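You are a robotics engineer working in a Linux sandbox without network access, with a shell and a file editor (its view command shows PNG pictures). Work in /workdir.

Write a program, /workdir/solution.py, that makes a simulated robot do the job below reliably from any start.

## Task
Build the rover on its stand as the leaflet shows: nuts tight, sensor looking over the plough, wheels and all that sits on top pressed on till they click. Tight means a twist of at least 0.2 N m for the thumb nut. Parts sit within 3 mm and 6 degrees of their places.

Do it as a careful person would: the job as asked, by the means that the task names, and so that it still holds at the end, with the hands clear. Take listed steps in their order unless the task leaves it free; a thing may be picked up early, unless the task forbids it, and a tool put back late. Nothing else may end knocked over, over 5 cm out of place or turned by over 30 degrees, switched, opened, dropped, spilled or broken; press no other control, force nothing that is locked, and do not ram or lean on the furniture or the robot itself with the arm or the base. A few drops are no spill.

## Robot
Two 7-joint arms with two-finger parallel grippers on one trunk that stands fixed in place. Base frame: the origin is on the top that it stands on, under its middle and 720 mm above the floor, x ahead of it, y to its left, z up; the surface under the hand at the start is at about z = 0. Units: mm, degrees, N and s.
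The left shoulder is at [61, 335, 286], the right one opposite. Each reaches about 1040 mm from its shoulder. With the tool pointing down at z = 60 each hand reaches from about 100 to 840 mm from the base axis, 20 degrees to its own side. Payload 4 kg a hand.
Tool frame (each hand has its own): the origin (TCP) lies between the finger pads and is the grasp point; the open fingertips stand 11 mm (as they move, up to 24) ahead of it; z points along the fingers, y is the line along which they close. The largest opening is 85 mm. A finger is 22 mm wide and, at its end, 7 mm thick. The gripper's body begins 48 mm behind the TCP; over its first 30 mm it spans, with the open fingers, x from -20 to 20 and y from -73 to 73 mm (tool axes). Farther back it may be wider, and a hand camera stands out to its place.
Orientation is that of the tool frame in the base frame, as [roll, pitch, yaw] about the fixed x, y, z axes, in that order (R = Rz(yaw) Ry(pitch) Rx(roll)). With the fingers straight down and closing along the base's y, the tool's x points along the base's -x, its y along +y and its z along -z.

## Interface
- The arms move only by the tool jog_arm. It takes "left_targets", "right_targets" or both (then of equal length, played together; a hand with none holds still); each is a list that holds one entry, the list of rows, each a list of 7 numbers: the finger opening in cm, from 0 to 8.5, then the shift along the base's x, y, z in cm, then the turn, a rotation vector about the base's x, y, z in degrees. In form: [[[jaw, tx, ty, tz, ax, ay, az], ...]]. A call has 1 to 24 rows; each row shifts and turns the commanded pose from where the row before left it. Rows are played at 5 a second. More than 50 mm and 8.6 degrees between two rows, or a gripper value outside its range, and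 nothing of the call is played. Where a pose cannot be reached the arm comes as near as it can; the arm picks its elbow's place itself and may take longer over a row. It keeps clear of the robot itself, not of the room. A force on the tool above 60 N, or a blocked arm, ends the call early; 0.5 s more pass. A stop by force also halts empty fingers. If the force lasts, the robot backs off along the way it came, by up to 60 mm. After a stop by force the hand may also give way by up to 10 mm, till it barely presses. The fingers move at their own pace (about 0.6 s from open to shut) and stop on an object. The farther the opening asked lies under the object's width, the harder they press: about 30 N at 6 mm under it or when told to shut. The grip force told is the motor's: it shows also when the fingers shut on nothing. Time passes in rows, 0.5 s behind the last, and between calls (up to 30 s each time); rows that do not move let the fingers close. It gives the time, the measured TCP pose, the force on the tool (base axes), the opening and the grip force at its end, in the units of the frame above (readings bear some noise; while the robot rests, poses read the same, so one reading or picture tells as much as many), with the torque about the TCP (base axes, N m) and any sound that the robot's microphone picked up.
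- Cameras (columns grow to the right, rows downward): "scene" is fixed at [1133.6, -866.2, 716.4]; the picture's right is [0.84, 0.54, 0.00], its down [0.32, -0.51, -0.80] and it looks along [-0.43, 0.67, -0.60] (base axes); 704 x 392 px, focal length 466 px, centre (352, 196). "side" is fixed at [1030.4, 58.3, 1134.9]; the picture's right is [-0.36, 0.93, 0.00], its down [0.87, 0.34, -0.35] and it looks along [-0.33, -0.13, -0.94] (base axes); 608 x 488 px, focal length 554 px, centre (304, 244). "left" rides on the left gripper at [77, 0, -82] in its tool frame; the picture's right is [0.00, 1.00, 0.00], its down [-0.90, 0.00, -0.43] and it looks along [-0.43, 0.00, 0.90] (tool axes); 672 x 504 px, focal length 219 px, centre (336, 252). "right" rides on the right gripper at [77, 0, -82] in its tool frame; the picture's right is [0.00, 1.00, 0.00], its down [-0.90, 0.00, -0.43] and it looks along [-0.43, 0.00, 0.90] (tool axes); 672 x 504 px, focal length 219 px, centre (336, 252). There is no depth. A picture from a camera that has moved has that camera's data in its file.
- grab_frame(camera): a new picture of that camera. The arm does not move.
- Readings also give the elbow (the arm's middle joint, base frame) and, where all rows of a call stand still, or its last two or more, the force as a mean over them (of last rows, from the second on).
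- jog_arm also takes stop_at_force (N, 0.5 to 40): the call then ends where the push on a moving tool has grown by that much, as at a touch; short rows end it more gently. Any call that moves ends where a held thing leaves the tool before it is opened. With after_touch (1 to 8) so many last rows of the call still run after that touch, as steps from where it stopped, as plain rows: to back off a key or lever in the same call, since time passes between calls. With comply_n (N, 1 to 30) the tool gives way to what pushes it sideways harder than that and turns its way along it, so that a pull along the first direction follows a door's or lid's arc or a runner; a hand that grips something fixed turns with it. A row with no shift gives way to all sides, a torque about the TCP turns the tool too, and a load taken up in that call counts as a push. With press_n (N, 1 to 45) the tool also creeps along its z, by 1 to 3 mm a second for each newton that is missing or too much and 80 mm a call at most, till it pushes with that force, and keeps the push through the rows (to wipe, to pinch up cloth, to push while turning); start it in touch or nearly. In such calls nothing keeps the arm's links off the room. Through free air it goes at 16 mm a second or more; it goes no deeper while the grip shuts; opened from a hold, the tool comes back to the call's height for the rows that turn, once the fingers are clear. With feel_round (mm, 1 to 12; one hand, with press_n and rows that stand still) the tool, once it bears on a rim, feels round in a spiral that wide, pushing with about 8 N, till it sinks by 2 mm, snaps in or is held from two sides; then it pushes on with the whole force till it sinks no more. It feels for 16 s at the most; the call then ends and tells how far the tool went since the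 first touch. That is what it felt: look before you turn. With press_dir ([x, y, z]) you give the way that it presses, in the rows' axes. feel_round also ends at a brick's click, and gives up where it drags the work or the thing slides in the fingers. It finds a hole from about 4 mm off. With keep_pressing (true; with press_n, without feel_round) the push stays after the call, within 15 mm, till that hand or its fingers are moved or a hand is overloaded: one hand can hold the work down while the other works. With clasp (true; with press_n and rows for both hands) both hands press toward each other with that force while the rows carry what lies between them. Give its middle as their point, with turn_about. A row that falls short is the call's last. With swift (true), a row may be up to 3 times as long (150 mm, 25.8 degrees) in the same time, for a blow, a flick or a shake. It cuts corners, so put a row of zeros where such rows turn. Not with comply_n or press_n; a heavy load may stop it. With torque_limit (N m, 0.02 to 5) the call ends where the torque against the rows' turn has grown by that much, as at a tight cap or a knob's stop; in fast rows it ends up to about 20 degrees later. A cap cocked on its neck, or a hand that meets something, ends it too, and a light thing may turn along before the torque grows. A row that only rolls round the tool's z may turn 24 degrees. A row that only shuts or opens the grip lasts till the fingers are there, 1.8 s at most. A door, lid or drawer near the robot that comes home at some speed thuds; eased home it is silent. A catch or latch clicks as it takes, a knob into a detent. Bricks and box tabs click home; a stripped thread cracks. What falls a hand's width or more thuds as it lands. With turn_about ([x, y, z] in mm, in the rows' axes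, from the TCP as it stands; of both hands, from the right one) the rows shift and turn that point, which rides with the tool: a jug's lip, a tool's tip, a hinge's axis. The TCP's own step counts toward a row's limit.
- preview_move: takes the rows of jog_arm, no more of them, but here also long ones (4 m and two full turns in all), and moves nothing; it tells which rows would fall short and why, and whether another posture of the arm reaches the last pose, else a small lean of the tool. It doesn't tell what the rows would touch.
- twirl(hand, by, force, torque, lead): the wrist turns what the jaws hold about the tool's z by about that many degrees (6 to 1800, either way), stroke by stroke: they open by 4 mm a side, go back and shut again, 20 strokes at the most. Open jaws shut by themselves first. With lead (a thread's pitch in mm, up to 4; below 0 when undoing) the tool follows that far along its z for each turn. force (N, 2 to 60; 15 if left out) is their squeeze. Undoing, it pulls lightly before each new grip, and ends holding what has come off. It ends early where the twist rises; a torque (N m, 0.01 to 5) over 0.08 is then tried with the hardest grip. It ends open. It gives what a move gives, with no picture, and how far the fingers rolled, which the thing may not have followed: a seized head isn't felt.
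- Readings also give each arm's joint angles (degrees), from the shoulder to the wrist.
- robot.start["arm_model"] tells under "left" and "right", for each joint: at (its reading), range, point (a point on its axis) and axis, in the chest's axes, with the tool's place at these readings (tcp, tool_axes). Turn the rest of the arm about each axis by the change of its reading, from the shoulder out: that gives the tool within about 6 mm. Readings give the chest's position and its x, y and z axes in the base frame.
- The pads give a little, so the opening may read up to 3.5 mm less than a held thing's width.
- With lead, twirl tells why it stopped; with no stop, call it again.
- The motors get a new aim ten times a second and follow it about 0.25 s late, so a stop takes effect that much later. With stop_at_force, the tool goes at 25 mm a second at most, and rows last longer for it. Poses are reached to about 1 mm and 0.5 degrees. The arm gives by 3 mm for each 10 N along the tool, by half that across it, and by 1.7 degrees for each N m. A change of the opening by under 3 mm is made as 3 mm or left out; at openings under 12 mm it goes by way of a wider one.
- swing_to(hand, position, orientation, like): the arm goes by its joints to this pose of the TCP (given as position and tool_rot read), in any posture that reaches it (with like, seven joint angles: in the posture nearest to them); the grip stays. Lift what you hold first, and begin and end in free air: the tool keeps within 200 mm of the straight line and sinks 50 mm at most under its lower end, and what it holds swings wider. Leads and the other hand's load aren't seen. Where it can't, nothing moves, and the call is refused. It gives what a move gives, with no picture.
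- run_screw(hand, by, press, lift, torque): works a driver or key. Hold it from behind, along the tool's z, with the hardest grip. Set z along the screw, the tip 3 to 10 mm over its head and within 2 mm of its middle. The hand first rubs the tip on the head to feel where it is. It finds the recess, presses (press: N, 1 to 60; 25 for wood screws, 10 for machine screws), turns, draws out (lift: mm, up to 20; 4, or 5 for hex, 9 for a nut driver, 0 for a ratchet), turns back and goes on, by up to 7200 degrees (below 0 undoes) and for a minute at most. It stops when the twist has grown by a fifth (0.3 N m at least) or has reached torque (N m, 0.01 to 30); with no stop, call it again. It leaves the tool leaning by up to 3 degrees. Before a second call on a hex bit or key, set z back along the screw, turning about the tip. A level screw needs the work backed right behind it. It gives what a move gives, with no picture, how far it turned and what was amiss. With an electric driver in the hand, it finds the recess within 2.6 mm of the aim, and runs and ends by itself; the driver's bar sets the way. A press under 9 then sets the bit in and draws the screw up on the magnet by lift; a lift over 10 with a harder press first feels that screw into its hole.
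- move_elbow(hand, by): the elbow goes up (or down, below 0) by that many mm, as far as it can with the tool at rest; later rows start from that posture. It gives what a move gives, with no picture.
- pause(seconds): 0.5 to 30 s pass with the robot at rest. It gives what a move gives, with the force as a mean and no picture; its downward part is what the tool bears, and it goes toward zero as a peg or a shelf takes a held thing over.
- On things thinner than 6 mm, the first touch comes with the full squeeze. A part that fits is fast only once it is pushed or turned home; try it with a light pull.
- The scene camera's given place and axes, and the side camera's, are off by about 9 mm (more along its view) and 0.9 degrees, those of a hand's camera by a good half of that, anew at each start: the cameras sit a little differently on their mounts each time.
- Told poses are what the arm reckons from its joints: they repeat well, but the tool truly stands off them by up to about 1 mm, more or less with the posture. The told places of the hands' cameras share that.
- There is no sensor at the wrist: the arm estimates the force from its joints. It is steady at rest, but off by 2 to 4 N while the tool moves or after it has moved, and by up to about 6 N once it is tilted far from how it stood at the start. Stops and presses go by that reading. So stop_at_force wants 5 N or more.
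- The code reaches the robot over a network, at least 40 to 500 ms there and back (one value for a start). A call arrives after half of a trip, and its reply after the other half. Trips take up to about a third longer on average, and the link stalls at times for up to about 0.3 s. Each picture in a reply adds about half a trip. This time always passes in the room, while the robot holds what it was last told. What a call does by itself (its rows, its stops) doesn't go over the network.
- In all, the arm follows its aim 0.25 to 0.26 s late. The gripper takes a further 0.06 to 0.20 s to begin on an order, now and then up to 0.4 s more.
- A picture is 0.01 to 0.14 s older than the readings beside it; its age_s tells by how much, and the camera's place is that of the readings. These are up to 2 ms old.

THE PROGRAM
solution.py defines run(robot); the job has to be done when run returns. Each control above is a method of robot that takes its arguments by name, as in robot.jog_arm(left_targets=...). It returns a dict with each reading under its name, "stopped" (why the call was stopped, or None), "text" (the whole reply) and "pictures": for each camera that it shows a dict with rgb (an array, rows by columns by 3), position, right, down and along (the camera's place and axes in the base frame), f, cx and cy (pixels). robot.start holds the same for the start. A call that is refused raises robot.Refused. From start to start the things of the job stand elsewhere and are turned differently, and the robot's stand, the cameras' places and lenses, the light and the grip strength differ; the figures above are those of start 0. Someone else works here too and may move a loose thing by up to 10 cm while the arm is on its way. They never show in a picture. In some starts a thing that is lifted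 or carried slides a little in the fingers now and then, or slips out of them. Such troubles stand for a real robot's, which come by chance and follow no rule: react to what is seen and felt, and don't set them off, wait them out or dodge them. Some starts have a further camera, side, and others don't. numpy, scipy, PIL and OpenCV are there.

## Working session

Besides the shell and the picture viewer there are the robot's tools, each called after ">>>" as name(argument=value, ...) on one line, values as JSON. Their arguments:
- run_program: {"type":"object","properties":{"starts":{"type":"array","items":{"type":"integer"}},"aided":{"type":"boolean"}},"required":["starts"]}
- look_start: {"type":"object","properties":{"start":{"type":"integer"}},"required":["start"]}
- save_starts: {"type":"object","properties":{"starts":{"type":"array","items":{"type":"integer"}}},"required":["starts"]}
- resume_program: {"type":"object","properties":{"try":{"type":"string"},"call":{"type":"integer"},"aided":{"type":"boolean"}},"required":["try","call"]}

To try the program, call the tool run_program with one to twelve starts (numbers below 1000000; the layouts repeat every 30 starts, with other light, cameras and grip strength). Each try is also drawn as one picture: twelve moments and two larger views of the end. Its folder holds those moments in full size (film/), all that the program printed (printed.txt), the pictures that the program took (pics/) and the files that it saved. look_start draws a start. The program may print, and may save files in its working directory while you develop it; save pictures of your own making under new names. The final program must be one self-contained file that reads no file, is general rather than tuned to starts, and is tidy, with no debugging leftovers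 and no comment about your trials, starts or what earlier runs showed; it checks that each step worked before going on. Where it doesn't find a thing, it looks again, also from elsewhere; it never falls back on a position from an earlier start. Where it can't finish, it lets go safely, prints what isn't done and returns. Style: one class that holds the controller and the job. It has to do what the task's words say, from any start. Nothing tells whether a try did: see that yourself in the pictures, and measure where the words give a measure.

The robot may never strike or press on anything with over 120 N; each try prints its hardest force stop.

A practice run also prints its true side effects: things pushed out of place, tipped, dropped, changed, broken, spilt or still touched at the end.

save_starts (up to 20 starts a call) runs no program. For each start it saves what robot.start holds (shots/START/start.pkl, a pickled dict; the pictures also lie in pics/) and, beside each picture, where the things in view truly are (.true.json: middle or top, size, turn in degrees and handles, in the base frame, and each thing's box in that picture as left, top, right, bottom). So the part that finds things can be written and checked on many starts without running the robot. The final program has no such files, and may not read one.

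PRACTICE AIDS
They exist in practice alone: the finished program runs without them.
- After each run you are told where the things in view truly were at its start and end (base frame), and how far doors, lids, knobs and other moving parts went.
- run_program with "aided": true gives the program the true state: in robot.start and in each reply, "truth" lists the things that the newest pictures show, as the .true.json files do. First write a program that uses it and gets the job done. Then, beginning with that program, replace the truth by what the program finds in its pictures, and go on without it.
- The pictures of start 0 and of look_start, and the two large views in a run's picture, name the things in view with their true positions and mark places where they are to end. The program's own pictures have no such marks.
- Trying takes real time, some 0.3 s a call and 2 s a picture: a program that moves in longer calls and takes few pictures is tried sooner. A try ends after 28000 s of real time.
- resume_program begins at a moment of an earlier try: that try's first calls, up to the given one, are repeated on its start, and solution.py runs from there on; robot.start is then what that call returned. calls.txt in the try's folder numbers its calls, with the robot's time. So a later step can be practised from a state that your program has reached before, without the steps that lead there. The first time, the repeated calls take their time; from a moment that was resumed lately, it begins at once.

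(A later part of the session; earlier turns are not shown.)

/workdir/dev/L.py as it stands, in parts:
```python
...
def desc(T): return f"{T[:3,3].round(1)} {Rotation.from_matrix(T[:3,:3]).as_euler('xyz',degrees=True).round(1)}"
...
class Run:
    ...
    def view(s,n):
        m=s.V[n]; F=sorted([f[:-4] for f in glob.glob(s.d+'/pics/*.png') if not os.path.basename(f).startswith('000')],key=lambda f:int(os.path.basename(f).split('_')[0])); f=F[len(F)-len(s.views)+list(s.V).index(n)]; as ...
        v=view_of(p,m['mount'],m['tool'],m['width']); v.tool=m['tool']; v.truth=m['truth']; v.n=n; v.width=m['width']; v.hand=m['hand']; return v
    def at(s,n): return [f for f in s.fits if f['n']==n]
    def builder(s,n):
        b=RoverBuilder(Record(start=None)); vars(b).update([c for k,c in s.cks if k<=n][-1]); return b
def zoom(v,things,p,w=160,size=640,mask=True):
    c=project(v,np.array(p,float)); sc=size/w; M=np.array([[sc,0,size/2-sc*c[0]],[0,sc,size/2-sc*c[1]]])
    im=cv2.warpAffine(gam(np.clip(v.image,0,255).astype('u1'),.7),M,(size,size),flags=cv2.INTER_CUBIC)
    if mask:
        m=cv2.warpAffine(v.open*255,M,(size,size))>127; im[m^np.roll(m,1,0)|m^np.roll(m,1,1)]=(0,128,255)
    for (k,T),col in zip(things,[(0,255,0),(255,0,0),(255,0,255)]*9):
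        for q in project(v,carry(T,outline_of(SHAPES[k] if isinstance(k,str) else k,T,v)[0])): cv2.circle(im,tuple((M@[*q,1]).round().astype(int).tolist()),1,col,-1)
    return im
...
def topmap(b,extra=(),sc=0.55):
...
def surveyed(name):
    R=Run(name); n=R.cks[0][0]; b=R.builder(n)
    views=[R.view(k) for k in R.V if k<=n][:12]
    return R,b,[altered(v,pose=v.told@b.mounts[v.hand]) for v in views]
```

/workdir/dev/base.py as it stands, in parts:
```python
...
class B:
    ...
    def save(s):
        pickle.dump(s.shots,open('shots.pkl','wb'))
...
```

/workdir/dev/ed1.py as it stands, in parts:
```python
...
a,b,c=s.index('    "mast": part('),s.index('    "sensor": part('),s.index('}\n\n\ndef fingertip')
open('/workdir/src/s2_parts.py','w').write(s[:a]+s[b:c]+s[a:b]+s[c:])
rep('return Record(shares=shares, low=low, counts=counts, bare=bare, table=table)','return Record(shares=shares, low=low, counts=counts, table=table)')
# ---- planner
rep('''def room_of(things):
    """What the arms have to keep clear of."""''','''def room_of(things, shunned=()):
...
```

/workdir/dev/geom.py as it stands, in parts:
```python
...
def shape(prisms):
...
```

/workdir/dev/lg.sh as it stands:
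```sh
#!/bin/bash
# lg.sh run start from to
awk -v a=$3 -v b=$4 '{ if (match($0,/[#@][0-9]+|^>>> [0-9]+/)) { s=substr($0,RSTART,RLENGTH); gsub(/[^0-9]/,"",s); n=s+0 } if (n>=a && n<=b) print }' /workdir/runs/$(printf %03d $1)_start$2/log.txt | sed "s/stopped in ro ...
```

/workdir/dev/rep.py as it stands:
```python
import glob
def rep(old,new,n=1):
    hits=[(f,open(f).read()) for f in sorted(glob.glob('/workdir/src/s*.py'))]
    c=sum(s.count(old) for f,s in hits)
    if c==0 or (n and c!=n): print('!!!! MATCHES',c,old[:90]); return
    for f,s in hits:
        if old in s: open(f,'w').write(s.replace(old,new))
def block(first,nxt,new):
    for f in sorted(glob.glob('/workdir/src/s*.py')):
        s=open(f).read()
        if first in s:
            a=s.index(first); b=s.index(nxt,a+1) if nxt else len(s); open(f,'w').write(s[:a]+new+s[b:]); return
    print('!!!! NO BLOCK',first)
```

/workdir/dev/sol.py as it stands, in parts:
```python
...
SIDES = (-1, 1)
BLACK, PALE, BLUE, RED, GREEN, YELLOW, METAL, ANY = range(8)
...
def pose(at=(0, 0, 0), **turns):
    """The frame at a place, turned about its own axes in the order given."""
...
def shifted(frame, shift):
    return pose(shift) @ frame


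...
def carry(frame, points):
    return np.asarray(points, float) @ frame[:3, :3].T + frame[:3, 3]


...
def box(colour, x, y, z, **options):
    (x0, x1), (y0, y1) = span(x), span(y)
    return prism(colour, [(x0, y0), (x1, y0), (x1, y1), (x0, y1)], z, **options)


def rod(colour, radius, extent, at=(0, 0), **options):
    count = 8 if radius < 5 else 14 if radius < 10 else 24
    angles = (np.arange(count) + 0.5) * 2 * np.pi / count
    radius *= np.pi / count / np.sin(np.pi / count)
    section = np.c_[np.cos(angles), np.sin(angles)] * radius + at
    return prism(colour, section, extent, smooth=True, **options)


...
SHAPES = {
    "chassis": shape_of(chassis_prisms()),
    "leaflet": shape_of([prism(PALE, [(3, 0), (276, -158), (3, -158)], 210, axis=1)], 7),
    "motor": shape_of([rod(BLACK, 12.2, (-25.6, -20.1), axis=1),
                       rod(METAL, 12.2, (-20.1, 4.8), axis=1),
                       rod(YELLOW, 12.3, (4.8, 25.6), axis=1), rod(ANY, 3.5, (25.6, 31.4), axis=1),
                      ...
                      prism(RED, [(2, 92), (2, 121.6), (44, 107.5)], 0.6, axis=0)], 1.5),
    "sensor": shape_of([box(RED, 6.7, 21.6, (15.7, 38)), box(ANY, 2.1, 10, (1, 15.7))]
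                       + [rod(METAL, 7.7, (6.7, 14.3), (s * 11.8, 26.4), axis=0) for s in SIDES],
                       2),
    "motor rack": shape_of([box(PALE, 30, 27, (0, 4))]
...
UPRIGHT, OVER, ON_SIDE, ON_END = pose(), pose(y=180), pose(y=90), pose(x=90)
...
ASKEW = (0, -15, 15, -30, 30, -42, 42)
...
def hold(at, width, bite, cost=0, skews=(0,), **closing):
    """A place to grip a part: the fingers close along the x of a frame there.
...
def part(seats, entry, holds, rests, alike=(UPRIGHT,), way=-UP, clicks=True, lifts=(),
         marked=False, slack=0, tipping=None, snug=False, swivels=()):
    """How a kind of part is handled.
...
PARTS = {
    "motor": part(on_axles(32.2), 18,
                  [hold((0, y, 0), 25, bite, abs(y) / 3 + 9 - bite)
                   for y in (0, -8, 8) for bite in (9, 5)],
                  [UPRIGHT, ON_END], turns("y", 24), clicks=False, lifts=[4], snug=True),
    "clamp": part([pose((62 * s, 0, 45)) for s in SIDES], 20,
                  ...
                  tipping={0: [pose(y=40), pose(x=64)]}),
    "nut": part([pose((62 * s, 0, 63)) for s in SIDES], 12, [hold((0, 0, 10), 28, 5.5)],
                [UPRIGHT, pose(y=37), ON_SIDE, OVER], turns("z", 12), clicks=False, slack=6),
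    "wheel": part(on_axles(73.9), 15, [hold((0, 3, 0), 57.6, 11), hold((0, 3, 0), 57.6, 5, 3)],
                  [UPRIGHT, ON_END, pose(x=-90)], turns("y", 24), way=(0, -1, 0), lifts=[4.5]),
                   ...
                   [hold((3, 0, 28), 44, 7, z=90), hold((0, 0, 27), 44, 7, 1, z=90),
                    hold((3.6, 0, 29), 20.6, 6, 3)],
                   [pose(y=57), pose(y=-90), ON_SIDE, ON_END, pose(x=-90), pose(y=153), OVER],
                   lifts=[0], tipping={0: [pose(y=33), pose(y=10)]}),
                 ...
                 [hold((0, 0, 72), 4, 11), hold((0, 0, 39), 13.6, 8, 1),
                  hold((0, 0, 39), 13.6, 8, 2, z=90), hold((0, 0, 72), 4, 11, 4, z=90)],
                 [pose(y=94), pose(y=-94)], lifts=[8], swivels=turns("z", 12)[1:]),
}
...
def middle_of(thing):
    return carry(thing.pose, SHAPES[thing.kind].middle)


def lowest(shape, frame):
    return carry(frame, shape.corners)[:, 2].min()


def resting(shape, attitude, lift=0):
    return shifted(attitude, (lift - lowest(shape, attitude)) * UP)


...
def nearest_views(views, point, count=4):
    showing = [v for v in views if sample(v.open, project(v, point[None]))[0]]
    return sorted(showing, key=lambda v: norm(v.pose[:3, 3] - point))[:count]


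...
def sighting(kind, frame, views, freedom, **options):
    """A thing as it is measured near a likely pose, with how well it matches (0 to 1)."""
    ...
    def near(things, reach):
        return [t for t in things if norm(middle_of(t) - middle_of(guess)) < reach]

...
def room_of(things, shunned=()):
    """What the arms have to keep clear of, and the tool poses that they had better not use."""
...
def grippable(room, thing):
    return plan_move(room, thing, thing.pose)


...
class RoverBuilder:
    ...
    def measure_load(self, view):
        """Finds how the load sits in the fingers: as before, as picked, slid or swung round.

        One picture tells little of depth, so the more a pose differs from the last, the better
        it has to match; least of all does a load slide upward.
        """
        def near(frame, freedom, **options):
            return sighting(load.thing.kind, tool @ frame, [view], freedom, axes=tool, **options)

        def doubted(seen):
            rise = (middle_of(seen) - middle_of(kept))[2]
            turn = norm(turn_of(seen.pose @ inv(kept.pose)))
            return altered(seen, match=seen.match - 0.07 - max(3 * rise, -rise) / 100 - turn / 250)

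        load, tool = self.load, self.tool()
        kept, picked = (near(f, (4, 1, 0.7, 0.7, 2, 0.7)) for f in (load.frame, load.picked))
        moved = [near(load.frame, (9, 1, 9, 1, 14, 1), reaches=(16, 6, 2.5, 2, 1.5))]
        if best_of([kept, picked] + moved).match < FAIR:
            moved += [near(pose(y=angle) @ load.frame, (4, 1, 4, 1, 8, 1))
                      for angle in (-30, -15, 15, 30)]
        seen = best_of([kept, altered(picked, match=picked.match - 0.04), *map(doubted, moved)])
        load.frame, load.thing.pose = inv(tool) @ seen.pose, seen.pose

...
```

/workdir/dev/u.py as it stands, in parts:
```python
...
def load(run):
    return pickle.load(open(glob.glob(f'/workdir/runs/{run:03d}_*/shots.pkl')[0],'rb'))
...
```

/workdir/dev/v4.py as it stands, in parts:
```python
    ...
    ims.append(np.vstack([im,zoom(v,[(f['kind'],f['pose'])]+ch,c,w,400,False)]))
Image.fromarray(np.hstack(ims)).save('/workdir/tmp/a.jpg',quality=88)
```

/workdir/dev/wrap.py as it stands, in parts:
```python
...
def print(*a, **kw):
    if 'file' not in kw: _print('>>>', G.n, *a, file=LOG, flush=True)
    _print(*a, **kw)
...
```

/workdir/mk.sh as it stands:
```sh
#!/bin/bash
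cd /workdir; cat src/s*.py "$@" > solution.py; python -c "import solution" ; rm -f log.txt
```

```bash
cd /workdir/dev && cat > ed16.py <<'E'
from rep import *
rep('''box(ANY, 2.1, 10, (1, 15.7))]
                       + [rod(METAL, 7.7, (6.7, 14.3), (s * 11.8, 26.4), axis=0) for s in SIDES],
                       2),''','''box(ANY, 1.4, 10, (1, 15.7))]
                       + [rod(METAL, 7.7, (6.7, 14), (s * 12, 26.8), axis=0) for s in SIDES], 2),''')
rep('''        kept, picked = (near(f, (4, 1, 0.7, 0.7, 2, 0.7)) for f in (load.frame, load.picked))
''','''        tilt = min(2, (SHAPES[load.thing.kind].radius / 40) ** 2)
        kept, picked = (near(f, (4, 1, 0.7, 0.7, tilt, 0.7)) for f in (load.frame, load.picked))
''')
E
python ed16.py; cat > t46.py <<'E'
from L import *
A=[];B=[]
ang=lambda T:np.degrees(np.arctan2(-T[2,0],T[2,2]))
for d in sorted(glob.glob('/workdir/runs/02[0-3]_start*')):
    R=Run(d.split('/')[-1]); V=[]
    for f in R.fits:
        if f['kind']=='sensor' and f['by']=='approach' and abs(ang(f['pose'])-57)<4 and f['match']>.45:
            v=R.view(f['n']); s=sighting('sensor',f['pose'],[v],(3,3,1,5,5,5),reaches=(2.5,2,1.5,1.5)); A.append((ang(s.pose),lowest(SHAPES['sensor'],s.pose),s.match))
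    R,b,views=surveyed(d.split('/')[-1]); t=[t for t in b.loose if t.kind=='sensor']
    if t and abs(ang(t[0].pose)-57)<5:
        s=sighting('sensor',t[0].pose,nearest_views(views,middle_of(t[0])),(3,3,1,5,5,5),reaches=(2.5,2,1.5,1.5)); B.append((ang(s.pose),s.match))
A=np.array(A); print(np.sort(A[:,0]).round(1),np.median(A,0)); print(np.array(B).T)
E
python t46.py
```

```text
[53.1 54.7 54.8 54.8 54.9 55.2 55.4 55.4 55.6 55.8 55.8 56.1 56.1 56.7 57.4 57.6 57.8 57.8 59.1 61.3] [55.77  0.39  0.72]
[]
```

```bash
cd /workdir/dev && python - <<'E'
from rep import *
rep('[pose(y=57), pose(y=-90), ON_SIDE, ON_END, pose(x=-90), pose(y=153), OVER]','[pose(y=55.5), pose(y=-90), ON_SIDE, ON_END, pose(x=-90), pose(y=154), OVER]')
E
cd .. && python dev/lint.py && ./mk.sh dev/wrap.py
```

```text
1968 lines
```

>>> run_program(starts=[53,56,57,58,59,60,61])

```text
start 53: the program ran to its end; ended at 1673 s after 755 calls; force stops 0; side effects: none; picture: runs/026_start53/film.png
truly, at the start (base frame, mm): drive motor middle [798.0, -441.0, 16.0], turned -122.0 degrees; drive motor middle [747.0, -409.0, 16.0], turned -122.0 degrees; motor clamp middle [480.0, -191.0, 9.0], turned -98.0 degrees; drive motor middle [741.0, 143.0, 16.0], turned -73.0 degrees; drive motor middle [683.0, 126.0, 16.0], turned -73.0 degrees; motor clamp middle [599.0, 110.0, 9.0], turned 92.0 degrees; rover battery middle [620.0, -469.0, 13.0], turned 90.0 degrees; thumb nut middle [580.0, 7.0, 8.0], turned -50.0 degrees; thumb nut middle [514.0, 18.0, 8.0], turned -124.0 degrees; rover wheel middle [664.0, -367.0, 33.0], turned 89.0 degrees; rover wheel middle [796.0, -39.0, 33.0], turned 70.0 degrees; rover wheel middle [570.0, -366.0, 33.0], turned 89.0 degrees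; rover wheel middle [708.0, -6.0, 33.0], turned 70.0 degrees; deck middle [444.0, -475.0, 8.0], turned 146.0 degrees; controller middle [838.0, 122.0, 12.0], turned 63.0 degrees; plough middle [385.0, 205.0, 17.0], turned -152.0 degrees
truly, at the end (base frame, mm): drive motor middle [579.0, -192.0, 42.0], turned 0.0 degrees; drive motor middle [703.0, -192.0, 42.0], turned 119.0 degrees; motor clamp middle [579.0, -150.0, 54.0], turned -90.0 degrees; drive motor middle [704.0, -108.0, 42.0], turned 180.0 degrees; drive motor middle [580.0, -108.0, 42.0], turned 105.0 degrees; motor clamp middle [704.0, -150.0, 54.0], turned 89.0 degrees; rover battery middle [641.0, -150.0, 43.0], turned 90.0 degrees; thumb nut middle [579.0, -150.0, 70.0], turned -86.0 degrees; thumb nut middle [703.0, -150.0, 70.0], turned 179.0 degrees; rover wheel middle [703.0, -224.0, 42.0], turned -1.0 degrees; rover wheel middle [704.0, -76.0, 42.0], turned 180.0 degrees; rover wheel middle [579.0, -224.0, 42.0], turned -180.0 degrees; rover wheel middle [580.0, -76.0, 42.0], turned 180.0 degrees; deck middle [641.0, -150.0, 74.0], turned -90.0 degrees; controller middle [641.0, -150.0, 84.0], turned 90.0 degrees; plough middle [752.0, -150.0, 37.0], turned 90.0 degrees
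Trying again: the battery slipped out of the fingers.
Trying again: the plough isn't where it was.
The rover is built.
built 18 t 1672.8 real 1713 cpu 120 MB 498

start 56: the program ran to its end; ended at 1416 s after 656 calls; force stops 0; side effects: none; picture: runs/026_start56/film.png
truly, at the start (base frame, mm): drive motor middle [832.0, -408.0, 16.0], turned -55.0 degrees; drive motor middle [783.0, -443.0, 16.0], turned -55.0 degrees; motor clamp middle [617.0, -258.0, 9.0], turned -172.0 degrees; drive motor middle [719.0, 95.0, 16.0], turned -97.0 degrees; drive motor middle [659.0, 103.0, 16.0], turned -97.0 degrees; motor clamp middle [861.0, -191.0, 9.0], turned 115.0 degrees; rover battery middle [721.0, -549.0, 13.0], turned 5.0 degrees; thumb nut middle [476.0, -388.0, 8.0], turned -16.0 degrees; thumb nut middle [480.0, -101.0, 8.0], turned -111.0 degrees; rover wheel middle [684.0, -352.0, 33.0], turned 103.0 degrees; rover wheel middle [744.0, 16.0, 33.0], turned 92.0 degrees; rover wheel middle [593.0, -373.0, 33.0], turned 103.0 degrees; rover wheel middle [650.0, 12.0, 33.0], turned 92.0 degrees; deck middle [538.0, -514.0, 8.0], turned 91.0 degrees; controller middle [869.0, 39.0, 12.0], turned -88.0 degrees; plough middle [467.0, 77.0, 17.0], turned -86.0 degrees
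truly, at the end (base frame, mm): drive motor middle [703.0, -192.0, 42.0], turned -1.0 degrees; drive motor middle [579.0, -192.0, 42.0], turned 0.0 degrees; motor clamp middle [704.0, -151.0, 54.0], turned -91.0 degrees; drive motor middle [704.0, -109.0, 42.0], turned -180.0 degrees; drive motor middle [580.0, -108.0, 42.0], turned 50.0 degrees; motor clamp middle [580.0, -150.0, 54.0], turned 90.0 degrees; rover battery middle [642.0, -150.0, 43.0], turned 90.0 degrees; thumb nut middle [703.0, -150.0, 70.0], turned 10.0 degrees; thumb nut middle [579.0, -150.0, 70.0], turned -136.0 degrees; rover wheel middle [703.0, -225.0, 42.0], turned 178.0 degrees; rover wheel middle [703.0, -77.0, 42.0], turned -180.0 degrees; rover wheel middle [579.0, -224.0, 42.0], turned -180.0 degrees; rover wheel middle [580.0, -76.0, 42.0], turned -4.0 degrees; deck middle [641.0, -150.0, 74.0], turned 90.0 degrees; controller middle [641.0, -150.0, 84.0], turned 90.0 degrees; plough middle [752.0, -151.0, 37.0], turned 90.0 degrees
The rover is built.
built 18 t 1415.9 real 1455 cpu 86 MB 420

start 57: the program ran to its end; ended at 1580 s after 679 calls; force stops 0; side effects: none; picture: runs/026_start57/film.png
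truly, at the start (base frame, mm): drive motor middle [813.0, -368.0, 16.0], turned -90.0 degrees; drive motor middle [753.0, -368.0, 16.0], turned -90.0 degrees; motor clamp middle [454.0, -456.0, 9.0], turned -86.0 degrees; drive motor middle [618.0, 85.0, 16.0], turned -97.0 degrees; drive motor middle [559.0, 92.0, 16.0], turned -97.0 degrees; motor clamp middle [833.0, 149.0, 9.0], turned 84.0 degrees; rover battery middle [325.0, -520.0, 13.0], turned -145.0 degrees; thumb nut middle [477.0, -75.0, 8.0], turned 62.0 degrees; thumb nut middle [439.0, -317.0, 8.0], turned -81.0 degrees; rover wheel middle [629.0, -372.0, 33.0], turned 83.0 degrees; rover wheel middle [747.0, -22.0, 33.0], turned 98.0 degrees; rover wheel middle [536.0, -361.0, 33.0], turned 83.0 degrees; rover wheel middle [654.0, -35.0, 33.0], turned 98.0 degrees; deck middle [655.0, -539.0, 8.0], turned -122.0 degrees; controller middle [749.0, 65.0, 12.0], turned 165.0 degrees; plough middle [459.0, 190.0, 14.0], turned -71.0 degrees
truly, at the end (base frame, mm): drive motor middle [653.0, -240.0, 42.0], turned 0.0 degrees; drive motor middle [528.0, -240.0, 42.0], turned 0.0 degrees; motor clamp middle [529.0, -199.0, 54.0], turned -90.0 degrees; drive motor middle [528.0, -158.0, 42.0], turned 8.0 degrees; drive motor middle [652.0, -158.0, 42.0], turned 3.0 degrees; motor clamp middle [653.0, -199.0, 54.0], turned 90.0 degrees; rover battery middle [590.0, -200.0, 43.0], turned -90.0 degrees; thumb nut middle [529.0, -199.0, 70.0], turned 7.0 degrees; thumb nut middle [653.0, -199.0, 70.0], turned -115.0 degrees; rover wheel middle [652.0, -273.0, 42.0], turned 1.0 degrees; rover wheel middle [528.0, -125.0, 42.0], turned 180.0 degrees; rover wheel middle [528.0, -273.0, 42.0], turned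 -1.0 degrees; rover wheel middle [652.0, -126.0, 42.0], turned 2.0 degrees; deck middle [591.0, -199.0, 74.0], turned -90.0 degrees; controller middle [591.0, -199.0, 84.0], turned 90.0 degrees; plough middle [701.0, -199.0, 37.0], turned 90.0 degrees
Trying again: the motor isn't where it was.
Trying again: the motor isn't where it was.
Trying again: the wheel isn't where it was.
The rover is built.
built 18 t 1579.8 real 1633 cpu 102 MB 751

start 58: the program ran to its end; ended at 1593 s after 674 calls; force stops 0; side effects: none; picture: runs/026_start58/film.png
truly, at the start (base frame, mm): drive motor middle [673.0, -395.0, 16.0], turned -61.0 degrees; drive motor middle [620.0, -424.0, 16.0], turned -61.0 degrees; motor clamp middle [484.0, -451.0, 9.0], turned 53.0 degrees; drive motor middle [759.0, 127.0, 16.0], turned -110.0 degrees; drive motor middle [703.0, 148.0, 16.0], turned -110.0 degrees; motor clamp middle [572.0, -13.0, 9.0], turned 31.0 degrees; rover battery middle [778.0, -404.0, 13.0], turned 171.0 degrees; thumb nut middle [862.0, -213.0, 8.0], turned 112.0 degrees; thumb nut middle [488.0, 8.0, 8.0], turned -23.0 degrees; rover wheel middle [776.0, -311.0, 33.0], turned 84.0 degrees; rover wheel middle [765.0, -5.0, 33.0], turned 72.0 degrees; rover wheel middle [682.0, -302.0, 33.0], turned 84.0 degrees; rover wheel middle [676.0, 23.0, 33.0], turned 72.0 degrees; deck middle [626.0, -619.0, 8.0], turned 124.0 degrees; controller middle [838.0, -128.0, 12.0], turned -61.0 degrees; plough middle [427.0, 238.0, 17.0], turned -105.0 degrees
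truly, at the end (base frame, mm): drive motor middle [702.0, -192.0, 42.0], turned -95.0 degrees; drive motor middle [579.0, -191.0, 42.0], turned 152.0 degrees; motor clamp middle [579.0, -149.0, 54.0], turned 89.0 degrees; drive motor middle [704.0, -110.0, 42.0], turned 179.0 degrees; drive motor middle [580.0, -107.0, 42.0], turned 21.0 degrees; motor clamp middle [703.0, -151.0, 54.0], turned 89.0 degrees; rover battery middle [641.0, -150.0, 43.0], turned -90.0 degrees; thumb nut middle [703.0, -151.0, 70.0], turned -161.0 degrees; thumb nut middle [579.0, -149.0, 70.0], turned -52.0 degrees; rover wheel middle [578.0, -224.0, 42.0], turned -1.0 degrees; rover wheel middle [704.0, -77.0, 42.0], turned 179.0 degrees; rover wheel middle [701.0, -225.0, 42.0], turned -2.0 degrees; rover wheel middle [581.0, -75.0, 42.0], turned -1.0 degrees; deck middle [641.0, -150.0, 74.0], turned 89.0 degrees; controller middle [641.0, -150.0, 84.0], turned -91.0 degrees; plough middle [751.0, -152.0, 37.0], turned 89.0 degrees
Trying again: the nut slipped out of the fingers.
Trying again: the plough slipped out of the fingers.
The rover is built.
built 18 t 1593.2 real 1611 cpu 98 MB 427

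start 59: the program ran to its end; ended at 1451 s after 674 calls; force stops 0; side effects: none; picture: runs/026_start59/film.png
truly, at the start (base frame, mm): drive motor middle [682.0, -401.0, 16.0], turned -91.0 degrees; drive motor middle [622.0, -401.0, 16.0], turned -91.0 degrees; motor clamp middle [636.0, -550.0, 9.0], turned 169.0 degrees; drive motor middle [752.0, 135.0, 16.0], turned -81.0 degrees; drive motor middle [693.0, 126.0, 16.0], turned -81.0 degrees; motor clamp middle [857.0, 82.0, 9.0], turned -32.0 degrees; rover battery middle [779.0, -409.0, 13.0], turned -110.0 degrees; thumb nut middle [515.0, -259.0, 8.0], turned -101.0 degrees; thumb nut middle [518.0, -319.0, 8.0], turned 79.0 degrees; rover wheel middle [843.0, -247.0, 33.0], turned 91.0 degrees; rover wheel middle [625.0, -11.0, 33.0], turned 92.0 degrees; rover wheel middle [749.0, -248.0, 33.0], turned 91.0 degrees; rover wheel middle [531.0, -14.0, 33.0], turned 92.0 degrees; deck middle [430.0, -415.0, 8.0], turned 176.0 degrees; controller middle [750.0, 24.0, 12.0], turned -22.0 degrees; plough middle [471.0, 222.0, 17.0], turned -146.0 degrees
truly, at the end (base frame, mm): drive motor middle [702.0, -191.0, 42.0], turned -66.0 degrees; drive motor middle [579.0, -191.0, 42.0], turned 95.0 degrees; motor clamp middle [579.0, -149.0, 54.0], turned -91.0 degrees; drive motor middle [703.0, -109.0, 42.0], turned 180.0 degrees; drive motor middle [580.0, -108.0, 42.0], turned -15.0 degrees; motor clamp middle [703.0, -150.0, 54.0], turned -90.0 degrees; rover battery middle [641.0, -149.0, 43.0], turned -90.0 degrees; thumb nut middle [579.0, -149.0, 70.0], turned -103.0 degrees; thumb nut middle [703.0, -150.0, 70.0], turned 77.0 degrees; rover wheel middle [703.0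, -76.0, 42.0], turned 180.0 degrees; rover wheel middle [580.0, -75.0, 42.0], turned -180.0 degrees; rover wheel middle [702.0, -224.0, 42.0], turned -1.0 degrees; rover wheel middle [579.0, -223.0, 42.0], turned -3.0 degrees; deck middle [641.0, -150.0, 74.0], turned -90.0 degrees; controller middle [641.0, -150.0, 84.0], turned -91.0 degrees; plough middle [751.0, -150.0, 37.0], turned 90.0 degrees
The rover is built.
built 18 t 1450.5 real 1517 cpu 89 MB 423

start 60: the program ran to its end; ended at 2269 s after 805 calls; force stops 0; side effects: none; picture: runs/026_start60/film.png
truly, at the start (base frame, mm): drive motor middle [676.0, -426.0, 16.0], turned -91.0 degrees; drive motor middle [616.0, -424.0, 16.0], turned -91.0 degrees; motor clamp middle [557.0, -326.0, 9.0], turned -8.0 degrees; drive motor middle [749.0, 113.0, 16.0], turned -95.0 degrees; drive motor middle [690.0, 118.0, 16.0], turned -95.0 degrees; motor clamp middle [598.0, 101.0, 9.0], turned -171.0 degrees; rover battery middle [625.0, -567.0, 13.0], turned 72.0 degrees; thumb nut middle [587.0, -259.0, 8.0], turned -123.0 degrees; thumb nut middle [580.0, -46.0, 8.0], turned 69.0 degrees; rover wheel middle [795.0, -345.0, 33.0], turned 88.0 degrees; rover wheel middle [747.0, 2.0, 33.0], turned 95.0 degrees; rover wheel middle [701.0, -343.0, 33.0], turned 88.0 degrees; rover wheel middle [653.0, -6.0, 33.0], turned 95.0 degrees; deck middle [458.0, -431.0, 8.0], turned -161.0 degrees; controller middle [847.0, -53.0, 12.0], turned 21.0 degrees; plough middle [471.0, 300.0, 14.0], turned -40.0 degrees
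truly, at the end (base frame, mm): drive motor middle [703.0, -192.0, 42.0], turned -87.0 degrees; drive motor middle [579.0, -191.0, 42.0], turned 168.0 degrees; motor clamp middle [580.0, -150.0, 54.0], turned 90.0 degrees; drive motor middle [703.0, -109.0, 42.0], turned 93.0 degrees; drive motor middle [580.0, -108.0, 42.0], turned 13.0 degrees; motor clamp middle [703.0, -151.0, 54.0], turned 91.0 degrees; rover battery middle [641.0, -150.0, 43.0], turned 90.0 degrees; thumb nut middle [703.0, -151.0, 70.0], turned -153.0 degrees; thumb nut middle [579.0, -150.0, 70.0], turned 40.0 degrees; rover wheel middle [579.0, -224.0, 42.0], turned 0.0 degrees; rover wheel middle [703.0, -77.0, 42.0], turned 180.0 degrees; rover wheel middle [702.0, -224.0, 42.0], turned 180.0 degrees; rover wheel middle [580.0, -75.0, 42.0], turned 0.0 degrees; deck middle [641.0, -150.0, 74.0], turned -90.0 degrees; controller middle [641.0, -150.0, 84.0], turned -90.0 degrees; plough middle [751.0, -151.0, 37.0], turned 90.0 degrees
Trying again: the fingers missed the sensor.
Trying again: no sensor is within reach.
Trying again: no sensor is within reach.
Trying again: no sensor is within reach.
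Trying again: no sensor is within reach.
Trying again: no sensor is within reach.
Trying again: no sensor is within reach.
Trying again: no sensor is within reach.
Trying again: no sensor is within reach.
Trying again: no sensor is within reach.
Trying again: no sensor is within reach.
Trying again: no sensor is within reach.
Stopped: the sensor couldn't be mounted.
Not mounted: 1 x sensor, 1 x mast.
built 16 t 2269.3 real 2040 cpu 182 MB 428

start 61: the program ran to its end; ended at 1467 s after 652 calls; force stops 0; side effects: none; picture: runs/026_start61/film.png
truly, at the start (base frame, mm): drive motor middle [814.0, -441.0, 16.0], turned -85.0 degrees; drive motor middle [754.0, -447.0, 16.0], turned -85.0 degrees; motor clamp middle [507.0, -333.0, 9.0], turned -162.0 degrees; drive motor middle [713.0, 87.0, 16.0], turned -93.0 degrees; drive motor middle [653.0, 89.0, 16.0], turned -93.0 degrees; motor clamp middle [454.0, -87.0, 9.0], turned -170.0 degrees; rover battery middle [762.0, -615.0, 13.0], turned -97.0 degrees; thumb nut middle [425.0, -396.0, 8.0], turned -157.0 degrees; thumb nut middle [436.0, -198.0, 8.0], turned -114.0 degrees; rover wheel middle [756.0, -353.0, 33.0], turned 81.0 degrees; rover wheel middle [666.0, -9.0, 33.0], turned 92.0 degrees; rover wheel middle [663.0, -339.0, 33.0], turned 81.0 degrees; rover wheel middle [572.0, -12.0, 33.0], turned 92.0 degrees; deck middle [533.0, -596.0, 8.0], turned 43.0 degrees; controller middle [812.0, 62.0, 12.0], turned 100.0 degrees; plough middle [437.0, 197.0, 17.0], turned 75.0 degrees
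truly, at the end (base frame, mm): drive motor middle [653.0, -242.0, 42.0], turned -1.0 degrees; drive motor middle [529.0, -241.0, 42.0], turned 0.0 degrees; motor clamp middle [530.0, -201.0, 54.0], turned -90.0 degrees; drive motor middle [653.0, -160.0, 42.0], turned -180.0 degrees; drive motor middle [529.0, -158.0, 42.0], turned 66.0 degrees; motor clamp middle [654.0, -201.0, 54.0], turned 90.0 degrees; rover battery middle [592.0, -200.0, 43.0], turned -90.0 degrees; thumb nut middle [653.0, -201.0, 70.0], turned 144.0 degrees; thumb nut middle [529.0, -200.0, 70.0], turned -141.0 degrees; rover wheel middle [529.0, -274.0, 42.0], turned 0.0 degrees; rover wheel middle [529.0, -126.0, 42.0], turned -180.0 degrees; rover wheel middle [653.0, -275.0, 42.0], turned 177.0 degrees; rover wheel middle [653.0, -127.0, 42.0], turned -1.0 degrees; deck middle [591.0, -200.0, 74.0], turned 90.0 degrees; controller middle [591.0, -200.0, 84.0], turned 90.0 degrees; plough middle [702.0, -201.0, 37.0], turned 90.0 degrees
Trying again: the motor isn't where it was.
The rover is built.
built 18 t 1466.8 real 1494 cpu 89 MB 577
```

```bash
cd /workdir/dev; python sum.py 26 | sed 's/ | [0-9]*\(mot\|whe\|cla\|nut\|bat\|dec\|con\)\( [0-9]*\/[0-9]*\)\?,\{0,3\}\( f\)\?\(t\{1,4\}\|\.\{1,10\}\*\.\)\?\( |\|$\)/\5/g' | sed 's/ | [0-9]*\(mot\|whe\|cla\|nut\|bat\|dec\|con\)\( [0-9]*\/[0-9]*\)\?,\{0,3\}\( f\)\?\(t\{1,4\}\|\.\{1,10\}\*\.\)\?\( |\|$\)/\5/g' | grep -v "built" | cut -c1-700 | awk '/no sensor is within/{if(c++>3)next}1'
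```

```text
== 026_start53 | 52mot,,,,,,,,,,, f | 200cla | 355whe.......*. | 460bat STOP#472
  472 battery slipped. {R0 v4 battery 0.58 [ 588 -473 13] r0+0} | 510dec SWUNG #524 deck [-0.7 0.7 5.2|-0.2 0.0 0.1].......*. | 579plo>T 0/34 | 599plo 41/24
  605 plough isn't where it was. {R1 v4 plough 0.79 [420 309 13] r0+5} | 616plo 37/24 f......*. | 651sen>T 12/44 | 673sen 47/9 f.....*. | 710mas f.....*.
== 026_start56 | 111mot 19/12,, | 173cla>T 33/33 SWUNG #189 clamp [-4.9 -0.6 0.3|-0.1 0.1 0.0] | 312whe........*. | 438bat | 493con>T 33/33 | 550plo....*. | 581sen 24/24 f.....*. | 614mas f.....*.
== 026_start57 | 24mot,,,,
  95 motor isn't where it was. {R0 v4 motor 0.50 [ 754 -367 17] r0+0}
  137 motor isn't where it was. {R1 v4 motor 0.47 [ 814 -367 17] r0+0} | 226nuttttt
  323 wheel isn't where it was. {R2 v4 wheel 0.50 [ 629 -371 32] r0+0} | 430whe......*. | 559plo>T 36/36 | 580plo 36/12 f* | 610sen f....*. | 640mas f*
== 026_start58 | 110mot 28/24,, | 238nut>T 24/24 STOP#254<thud>
  254 nut slipped. {R0 v4 nut 0.74 [426 107 8] r0+0} | 379whe......*. | 505con 24/24........*. | 538plo>T 0/34 STOP#555<thud>
  555 plough slipped. {R1 v4 plough 0.78 [422 312 13] r0+5} | 565plo 37/24......*. | 597sen 33/33 f.......*. | 632mas f....*.
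== 026_start59 | 106mot 30/0 | 160cla>T 24/24 | 304whe.......*. | 403whe REF.......*. | 447bat f SWUNG #471 battery [-1.4 -0.3 5.4|-0.0 1.0 0.1] | 544plo>T 0/34 | 564plo 41/24....*. | 598sen f.....*. | 632mas f.*.
== 026_start60 | 107mot 19/12,,,,,,,,,,, f | 277nuttttt | 425whe.......*. | 549plo>T 30/34 | 570plo 41/24.....*. | 605sen>T 33/45
  617 fingers missed the sensor. {R0 v4 sensor? 0.55 [864 174 11] r2+0} {R1 v4 sensor 0.59 [864 174 11] r2+0} | 636sen>D 24/24 P P {R2 v4 sensor? 0.52 [854 173 11] r2+0} {R3 v4 sensor 0.54 [854 173 11] r2+0} | 665sen>D 24/24 P P {R4 v4 sensor 0.57 [865 182 9] r0+2} | 685sen>D 24/24 P {R5 v4 sensor 0.61 [868 182 11] r2+0}
  703 Trying again: no sensor is within reach. {R6 v4 sensor 0.58 [868 182 11] r2+0}
  713 Trying again: no sensor is within reach. {R7 v4 sensor 0.57 [869 181 11] r2+0}
  723 Trying again: no sensor is within reach. {R8 v4 sensor 0.58 [868 182 11] r2+0}
  733 Trying again: no sensor is within reach. {R9 v4 sensor 0.57 [868 182 11] r2+0}
  804 Stopped: the sensor couldn't be mounted.
  805 Not mounted: 1 x sensor, 1 x mast.
== 026_start61 | 108mot 19/12
  111 motor isn't where it was. {R0 v4 motor 0.63 [713 87 17] r0+0} | 204nut ftttt | 363whe......*. | 490con 24/24 f.........*. | 527plo....*. | 559sen>T 24/31 | 581sen 40/16 f....*. | 616mas f*
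```

```bash
cd /workdir/dev && ./lg.sh 26 60 605 703 175; python - <<'E'
from L import *
R=Run('026_start60'); ims=[]
for n in [n for n in R.V if 605<n<700 and any(f['by']=='approach' for f in R.at(n))]:
    f=R.at(n)[0]; v=R.view(n); print(n,desc(f['pose'])); im=zoom(v,[('sensor',f['pose'])],carry(f['pose'],SHAPES['sensor'].middle),150,330,False); cv2.putText(im,str(n),(5,20),0,.6,(255,255,0),2); ims.append(im)
b=R.builder(703); t=topmap(b,sc=0.5); t=cv2.resize(t,(int(t.shape[1]*330/t.shape[0]),330))
Image.fromarray(np.hstack(ims+[t])).save('/workdir/tmp/a.jpg',quality=85)
E
```

```text
is_seated #605 plough 0.66 [0.3 -0.3 0.3|0 0.2 -0.1] 
@605 t1505.1 sensor: sensor from [851.4  69.1  -1.4] to [429.7 139.2  -0.1] left cost 18 lean 33/45 w20.6 open 37/37 r0+23 TABLE
approach #609 sensor 0.57 [0.1 1.5 0|0.1 0 -1.7] 
>>> 617 Trying again: the fingers missed the sensor.
review #627 R0 v4 4s: sensor? 0.55 [864 174  11] r2+0
review #636 R1 v4 6s: sensor 0.59 [864 174  11] r2+0
@636 t1601.4 sensor: sensor from [866.9 193.3  14.9] to [736.9 193.3  14.9] left cost 12 lean 24/24 DRAG
approach #639 sensor 0.58 [0.1 0.7 0|0 0 -0.6] 
#643 t1638.7 {press_n: 7} off [769.8, 157.7, 26.6] F [7.0, -0.3, 5.1] w 0 None  
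#644 t1641.4 {press_n: 7} off [735.7, 156.9, 26.7] F [7.4, 0.4, 6.0] w 0 None  
review #656 R2 v4 5s: sensor? 0.52 [854 173  11] r2+0
review #665 R3 v4 5s: sensor 0.54 [854 173  11] r2+0
@665 t1708.3 sensor: sensor from [862.7 190.6  14.5] to [732.7 190.6  14.5] left cost 10 lean 24/24 DRAG
approach #668 sensor 0.58 [-0.9 -1.4 0|0 0 0.1] 
#672 t1736.4 {press_n: 7} off [754.3, 153.9, 26.8] F [6.0, -0.7, 4.9] w 0 None  
#673 t1739.1 {press_n: 7} off [720.0, 154.0, 26.6] F [8.3, -0.1, 8.6] w 0 None  
review #685 R4 v4 5s: sensor 0.57 [865 182   9] r0+2
@685 t1772.8 sensor: sensor from [875.6 195.8  -0. ] to [826.1 245.3  -0. ] left cost 12 lean 24/24 DRAG
approach #688 sensor 0.65 [-0.4 0.5 0|-0.1 0 0.3] 
#691 t1798.9 {stop: 5} off [857.9, 178.5, 54.8] F [1.9, -2.2, 1.5] w 0  force
#692 t1803.4 {press_n: 7} off [808.8, 226.8, 26.6] F [2.0, -2.1, 2.0] w 0 None  
review #703 R5 v4 5s: sensor 0.61 [868 182  11] r2+0
>>> 703 Trying again: no sensor is within reach.
609 [851.6  70.7  -1.4] [  0.   0. -79.]
639 [867.2 194.   14.8] [ 27.7  90.  -71.3]
668 [861.9 189.2  14.5] [ -53.    90.  -168.3]
688 [875.1 196.4  -0.1] [  -0.2   53.2 -127.7]
```

View /workdir/tmp/a.jpg

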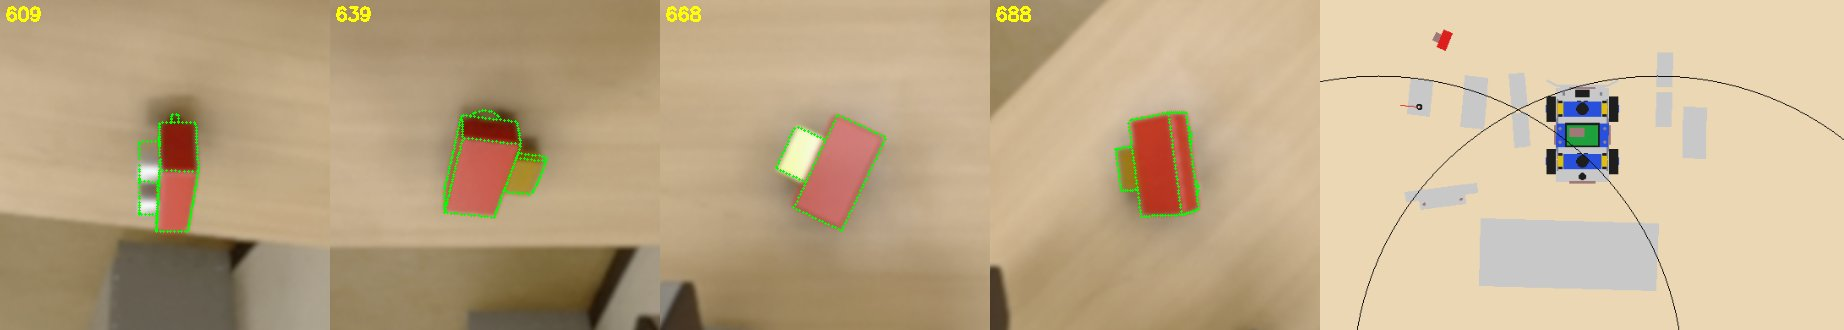

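```bash
cd /workdir/dev && cat > t47.py <<'E'
from L import *
R=Run('026_start60'); b=R.builder(703); room=room_of([b.chassis]+[t for t in b.fixtures if t.kind=='leaflet'])
for kind in sys.argv[1:] or PARTS:
    o=kind
    for i,rest in enumerate(PARTS[kind].rests+([UPRIGHT] if kind in('sensor','plough','mast') else [])):
        o+=f' r{i}:'
        for spot in ((880,150,0),(900,0,0)):
            for h in range(0,180,15):
                f=resting(SHAPES[kind],pose(z=h)@rest); f=shifted(f,(np.array(spot)-carry(f,SHAPES[kind].middle))*[1,1,0])
                o+='.' if grippable(room,Record(kind=kind,pose=f)) else 'X'
            o+=' '
    print(o,flush=True)
E
time python t47.py
```

```text
motor r0:X.........XX XX........XX  r1:............ ............ 
clamp r0:XX........XX XX........XX  r1:............ ............  r2:XX........XX XX........XX  r3:XX........XX XX........XX 
nut r0:............ ............  r1:...XXXXX.... ....XXXX....  r2:...XXXXX.... ....XXXX....  r3:............ ............ 
wheel r0:............ ............  r1:............ ............  r2:............ ............ 
battery r0:XX........XX XX........XX  r1:............ ............  r2:XX.......XXX XX........XX  r3:XX.......XXX XX........XX 
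deck r0:XX........XX XX........XX  r1:XX.......XXX XX........XX  r2:XX........XX XX........XX 
controller r0:............ ............  r1:............ ............  r2:............ ............  r3:............ ............ 
plough r0:........XXXX ........XXXX  r1:XX.......XXX XX........XX  r2:............ ............  r3:XXXXXXXXXXXX XXXXXXXXXXXX  r4:..........XX ..........XX 
sensor r0:...XXXXX.... ...XXXXX....  r1:...XXXXX.... ....XXXX....  r2:...XXXXX.... ...XXXXX....  r3:XX.......XXX XX........XX  r4:XX.......XXX XX........XX  r5:...XXXXX.... ...XXXXX....  r6:............ ............  r7:............ ............ 
mast r0:...XXXXX.... ....XXXX....  r1:...XXXXX.... ...XXXXX....  r2:............ ............ 
real	0m52.206s
user	0m51.663s
sys	0m0.216s
```

```bash
cd /workdir/dev && python - <<'E'
from rep import *
rep('''                    hold((3.6, 0, 29), 20.6, 6, 3)],''','''                    hold((3.6, 0, 29), 20.6, 6, 3), hold((0, 0, 19.5), 37, 5, 8, y=90)],''')
rep('''                  hold((0, 0, 39), 13.6, 8, 2, z=90), hold((0, 0, 72), 4, 11, 4, z=90)],
''','''                  hold((0, 0, 39), 13.6, 8, 2, z=90), hold((0, 0, 72), 4, 11, 4, z=90),
                  hold((0, 0, 36.4), 26.2, 3, 10, y=90)],
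''') if 0 else None
rep('''                   for y in (0, -8, 8) for bite in (9, 5)],
''','''                   for y in (0, -8, 8) for bite in (9, 5)] + [hold((0, 10, 0), 71.6, 7, 14, z=90)],
''')
rep('''    "nut": part([pose((62 * s, 0, 63)) for s in SIDES], 12, [hold((0, 0, 10), 28, 5.5)],
''','''    "nut": part([pose((62 * s, 0, 63)) for s in SIDES], 12,
                [hold((0, 0, 10), 28, 5.5), hold((0, 0, 7.4), 14.8, 7, 10, y=90)],
''')
rep('''                  hold((0, 0, 39), 13.6, 8, 2, z=90), hold((0, 0, 72), 4, 11, 4, z=90)],
''','''                  hold((0, 0, 39), 13.6, 8, 2, z=90), hold((0, 0, 72), 4, 11, 4, z=90),
                  hold((0, 0, 36), 13.6, 8, 6, ASKEW[1:], z=90, x=90)],
''')
E
python t47.py motor nut sensor mast; ./lg.sh 26 53 52 125 100 | grep -v rover | head -18;  ./lg.sh 26 60 107 180 100 | grep -v rover | head -18
```

```text
motor r0:............ ............  r1:............ ............ 
nut r0:............ ............  r1:...XXXXX.... ....XXXX....  r2:............ ............  r3:............ ............ 
sensor r0:...XXXXX.... ...XXXXX....  r1:............ ............  r2:............ ............  r3:............ ............  r4:............ ............  r5:...XXXXX.... ...XXXXX....  r6:............ ............  r7:............ ............ 
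mast r0:...XXXXX.... ....XXXX....  r1:...XXXXX.... ...XXXXX....  r2:............ ............ 
is_seated #52 motor 0.63 [0.2 -0.1 0.1|0.1 0 0.3] 
@52 t113.8 motor: motor from [ 753.2 -400.2   16.5] to [ 702.9 -182.6   42.3] right cost 6 lean 0/0 
approach #56 motor 0.49 [-0.5 0.2 0|-0.1 0 -0.7] 
ld #68 motor 0.50 [-1.8 -0.1 -0.2|0 -0.3 -0.1] 
ld #71 motor 0.51 [0.3 0.5 0.3|0 -0.1 0] 
#75 t150.1 {stop: 6} off [0.8 0.7 17.9|0.6 0.1 0.1] F [-0.6, 0.5, -0.1] w 24.9  force
#79 t155.0 {stop: 6} off [0.8 1.6 18.4|0.1 -0.1 0.2] F [-1.0, 1.4, -0.2] w 24.9  force
#83 t160.0 {stop: 6} off [0.5 -0.7 15.5|0.1 -0.1 0.2] F [-1.9, 2.3, 1.4] w 24.9  force
#87 t164.9 {stop: 6} off [1.3 2.3 18.1|0.1 0 0.3] F [-0.7, 3.1, 0.3] w 24.4  force
#91 t170.0 {stop: 6} off [0.4 -0.9 15.4|0 0.1 0.3] F [-2.6, 0.8, 0.3] w 24.4  force
#95 t174.6 {stop: 6} off [0.8 2.9 18.3|0.2 0 0.3] F [-1.7, 2.3, 0.9] w 24.4  force
#99 t179.5 {stop: 6} off [0.5 -2.2 15.5|0.1 0 0.3] F [-2.6, 2.7, 0.1] w 24.4  force
#103 t184.4 {stop: 6} off [0.8 3.1 18.3|0.4 -0.2 0.3] F [-0.3, 2.3, -1.1] w 24.4  force
#107 t189.4 {stop: 6} off [0.6 -2.1 15.3|0.1 0.3 -0.1] F [-0.6, 1.8, 0.4] w 24.4  force
#111 t194.5 {stop: 6} off [0.6 3.5 18.1|0.1 0 0] F [-0.9, -0.2, -0.5] w 24.4  force
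#115 t199.8 {stop: 6} off [0.8 -3.2 15.4|0 0 0] F [1.1, 0.9, 0.5] w 24.4  force
#116 t210.0 {press_n: 12, feel_round: 3} off [0.1 1.0 0.2|0.1 -0.6 0] F [-0.7, 1.1, 2.1] w 24.9  it 
ld #117 motor 0.30 [-0.1 -0.3 -0.1|0 -0.1 0] 
is_seated #107 motor 0.49 [0.4 -0.5 0.4|-1.2 0 -0.3] 
@107 t231.2 motor: motor from [749.2 101.8  15.9] to [ 703.6 -118.9   42.3] right cost 17 lean 19/12
approach #111 motor 0.56 [1.0 -0.7 0|0 0 0.6] 
ld #123 motor 0.59 [1.0 0.9 -0.1|0 -0.1 -0.2] 
ld #126 motor 0.50 [-0.6 -0.4 -0.5|0 -0.4 0] 
#130 t282.1 {stop: 6} off [0.5 -0.6 15.4|0.3 0.1 0] F [-1.4, 0.9, -2.0] w 24.7  force
#134 t288.1 {stop: 6} off [0.9 -0.5 15.8|0.3 0.1 0.1] F [-2.7, -0.1, -0.4] w 24.7  force
#138 t294.4 {stop: 6} off [0.6 0.9 15.4|0.3 0.2 0.1] F [-1.2, 0, -0.1] w 24.7  force
#142 t300.4 {stop: 6} off [1.2 -2.0 19.0|-0.1 0.4 0] F [-0.8, 0.3, 0.6] w 24.7  force
#146 t306.5 {stop: 6} off [0.8 1.5 15.7|0.3 0 0] F [-2.6, 0, -1.4] w 24.7  force
#150 t312.1 {stop: 6} off [0.7 -2.5 19.1|0 0 0] F [-2.8, -0.2, -0.6] w 24.7  force
#154 t318.3 {stop: 6} off [1.0 1.8 15.7|0.1 0 0] F [-1.0, 0.1, -0.6] w 24.7  force
#158 t324.4 {stop: 6} off [1.3 -3.1 19.2|0 0 0] F [-1.4, 0.9, -0.1] w 24.7  force
#162 t330.7 {stop: 6} off [0.7 2.3 15.6|0.3 0 0.1] F [-0.8, 0.5, -0.1] w 24.7  force
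#166 t338.1 {stop: 6} off [0.6 -4.0 19.3|0.1 0 0.1] F [-1.5, 0.3, 0.4] w 24.7  force
#170 t345.1 {stop: 6} off [0.8 3.5 15.7|-0.1 0.3 -0.4] F [-1.5, -0.1, 0.4] w 24.7  force
#171 t352.9 {press_n: 12, feel_round: 3} off [1.3 -2.7 1.1|0.1 -0.2 -0.5] F [-1.3, 2.7, -1.0] w 24.7
ld #172 motor 0.47 [0.4 0.1 0|0 -0.1 -0.1] 
```

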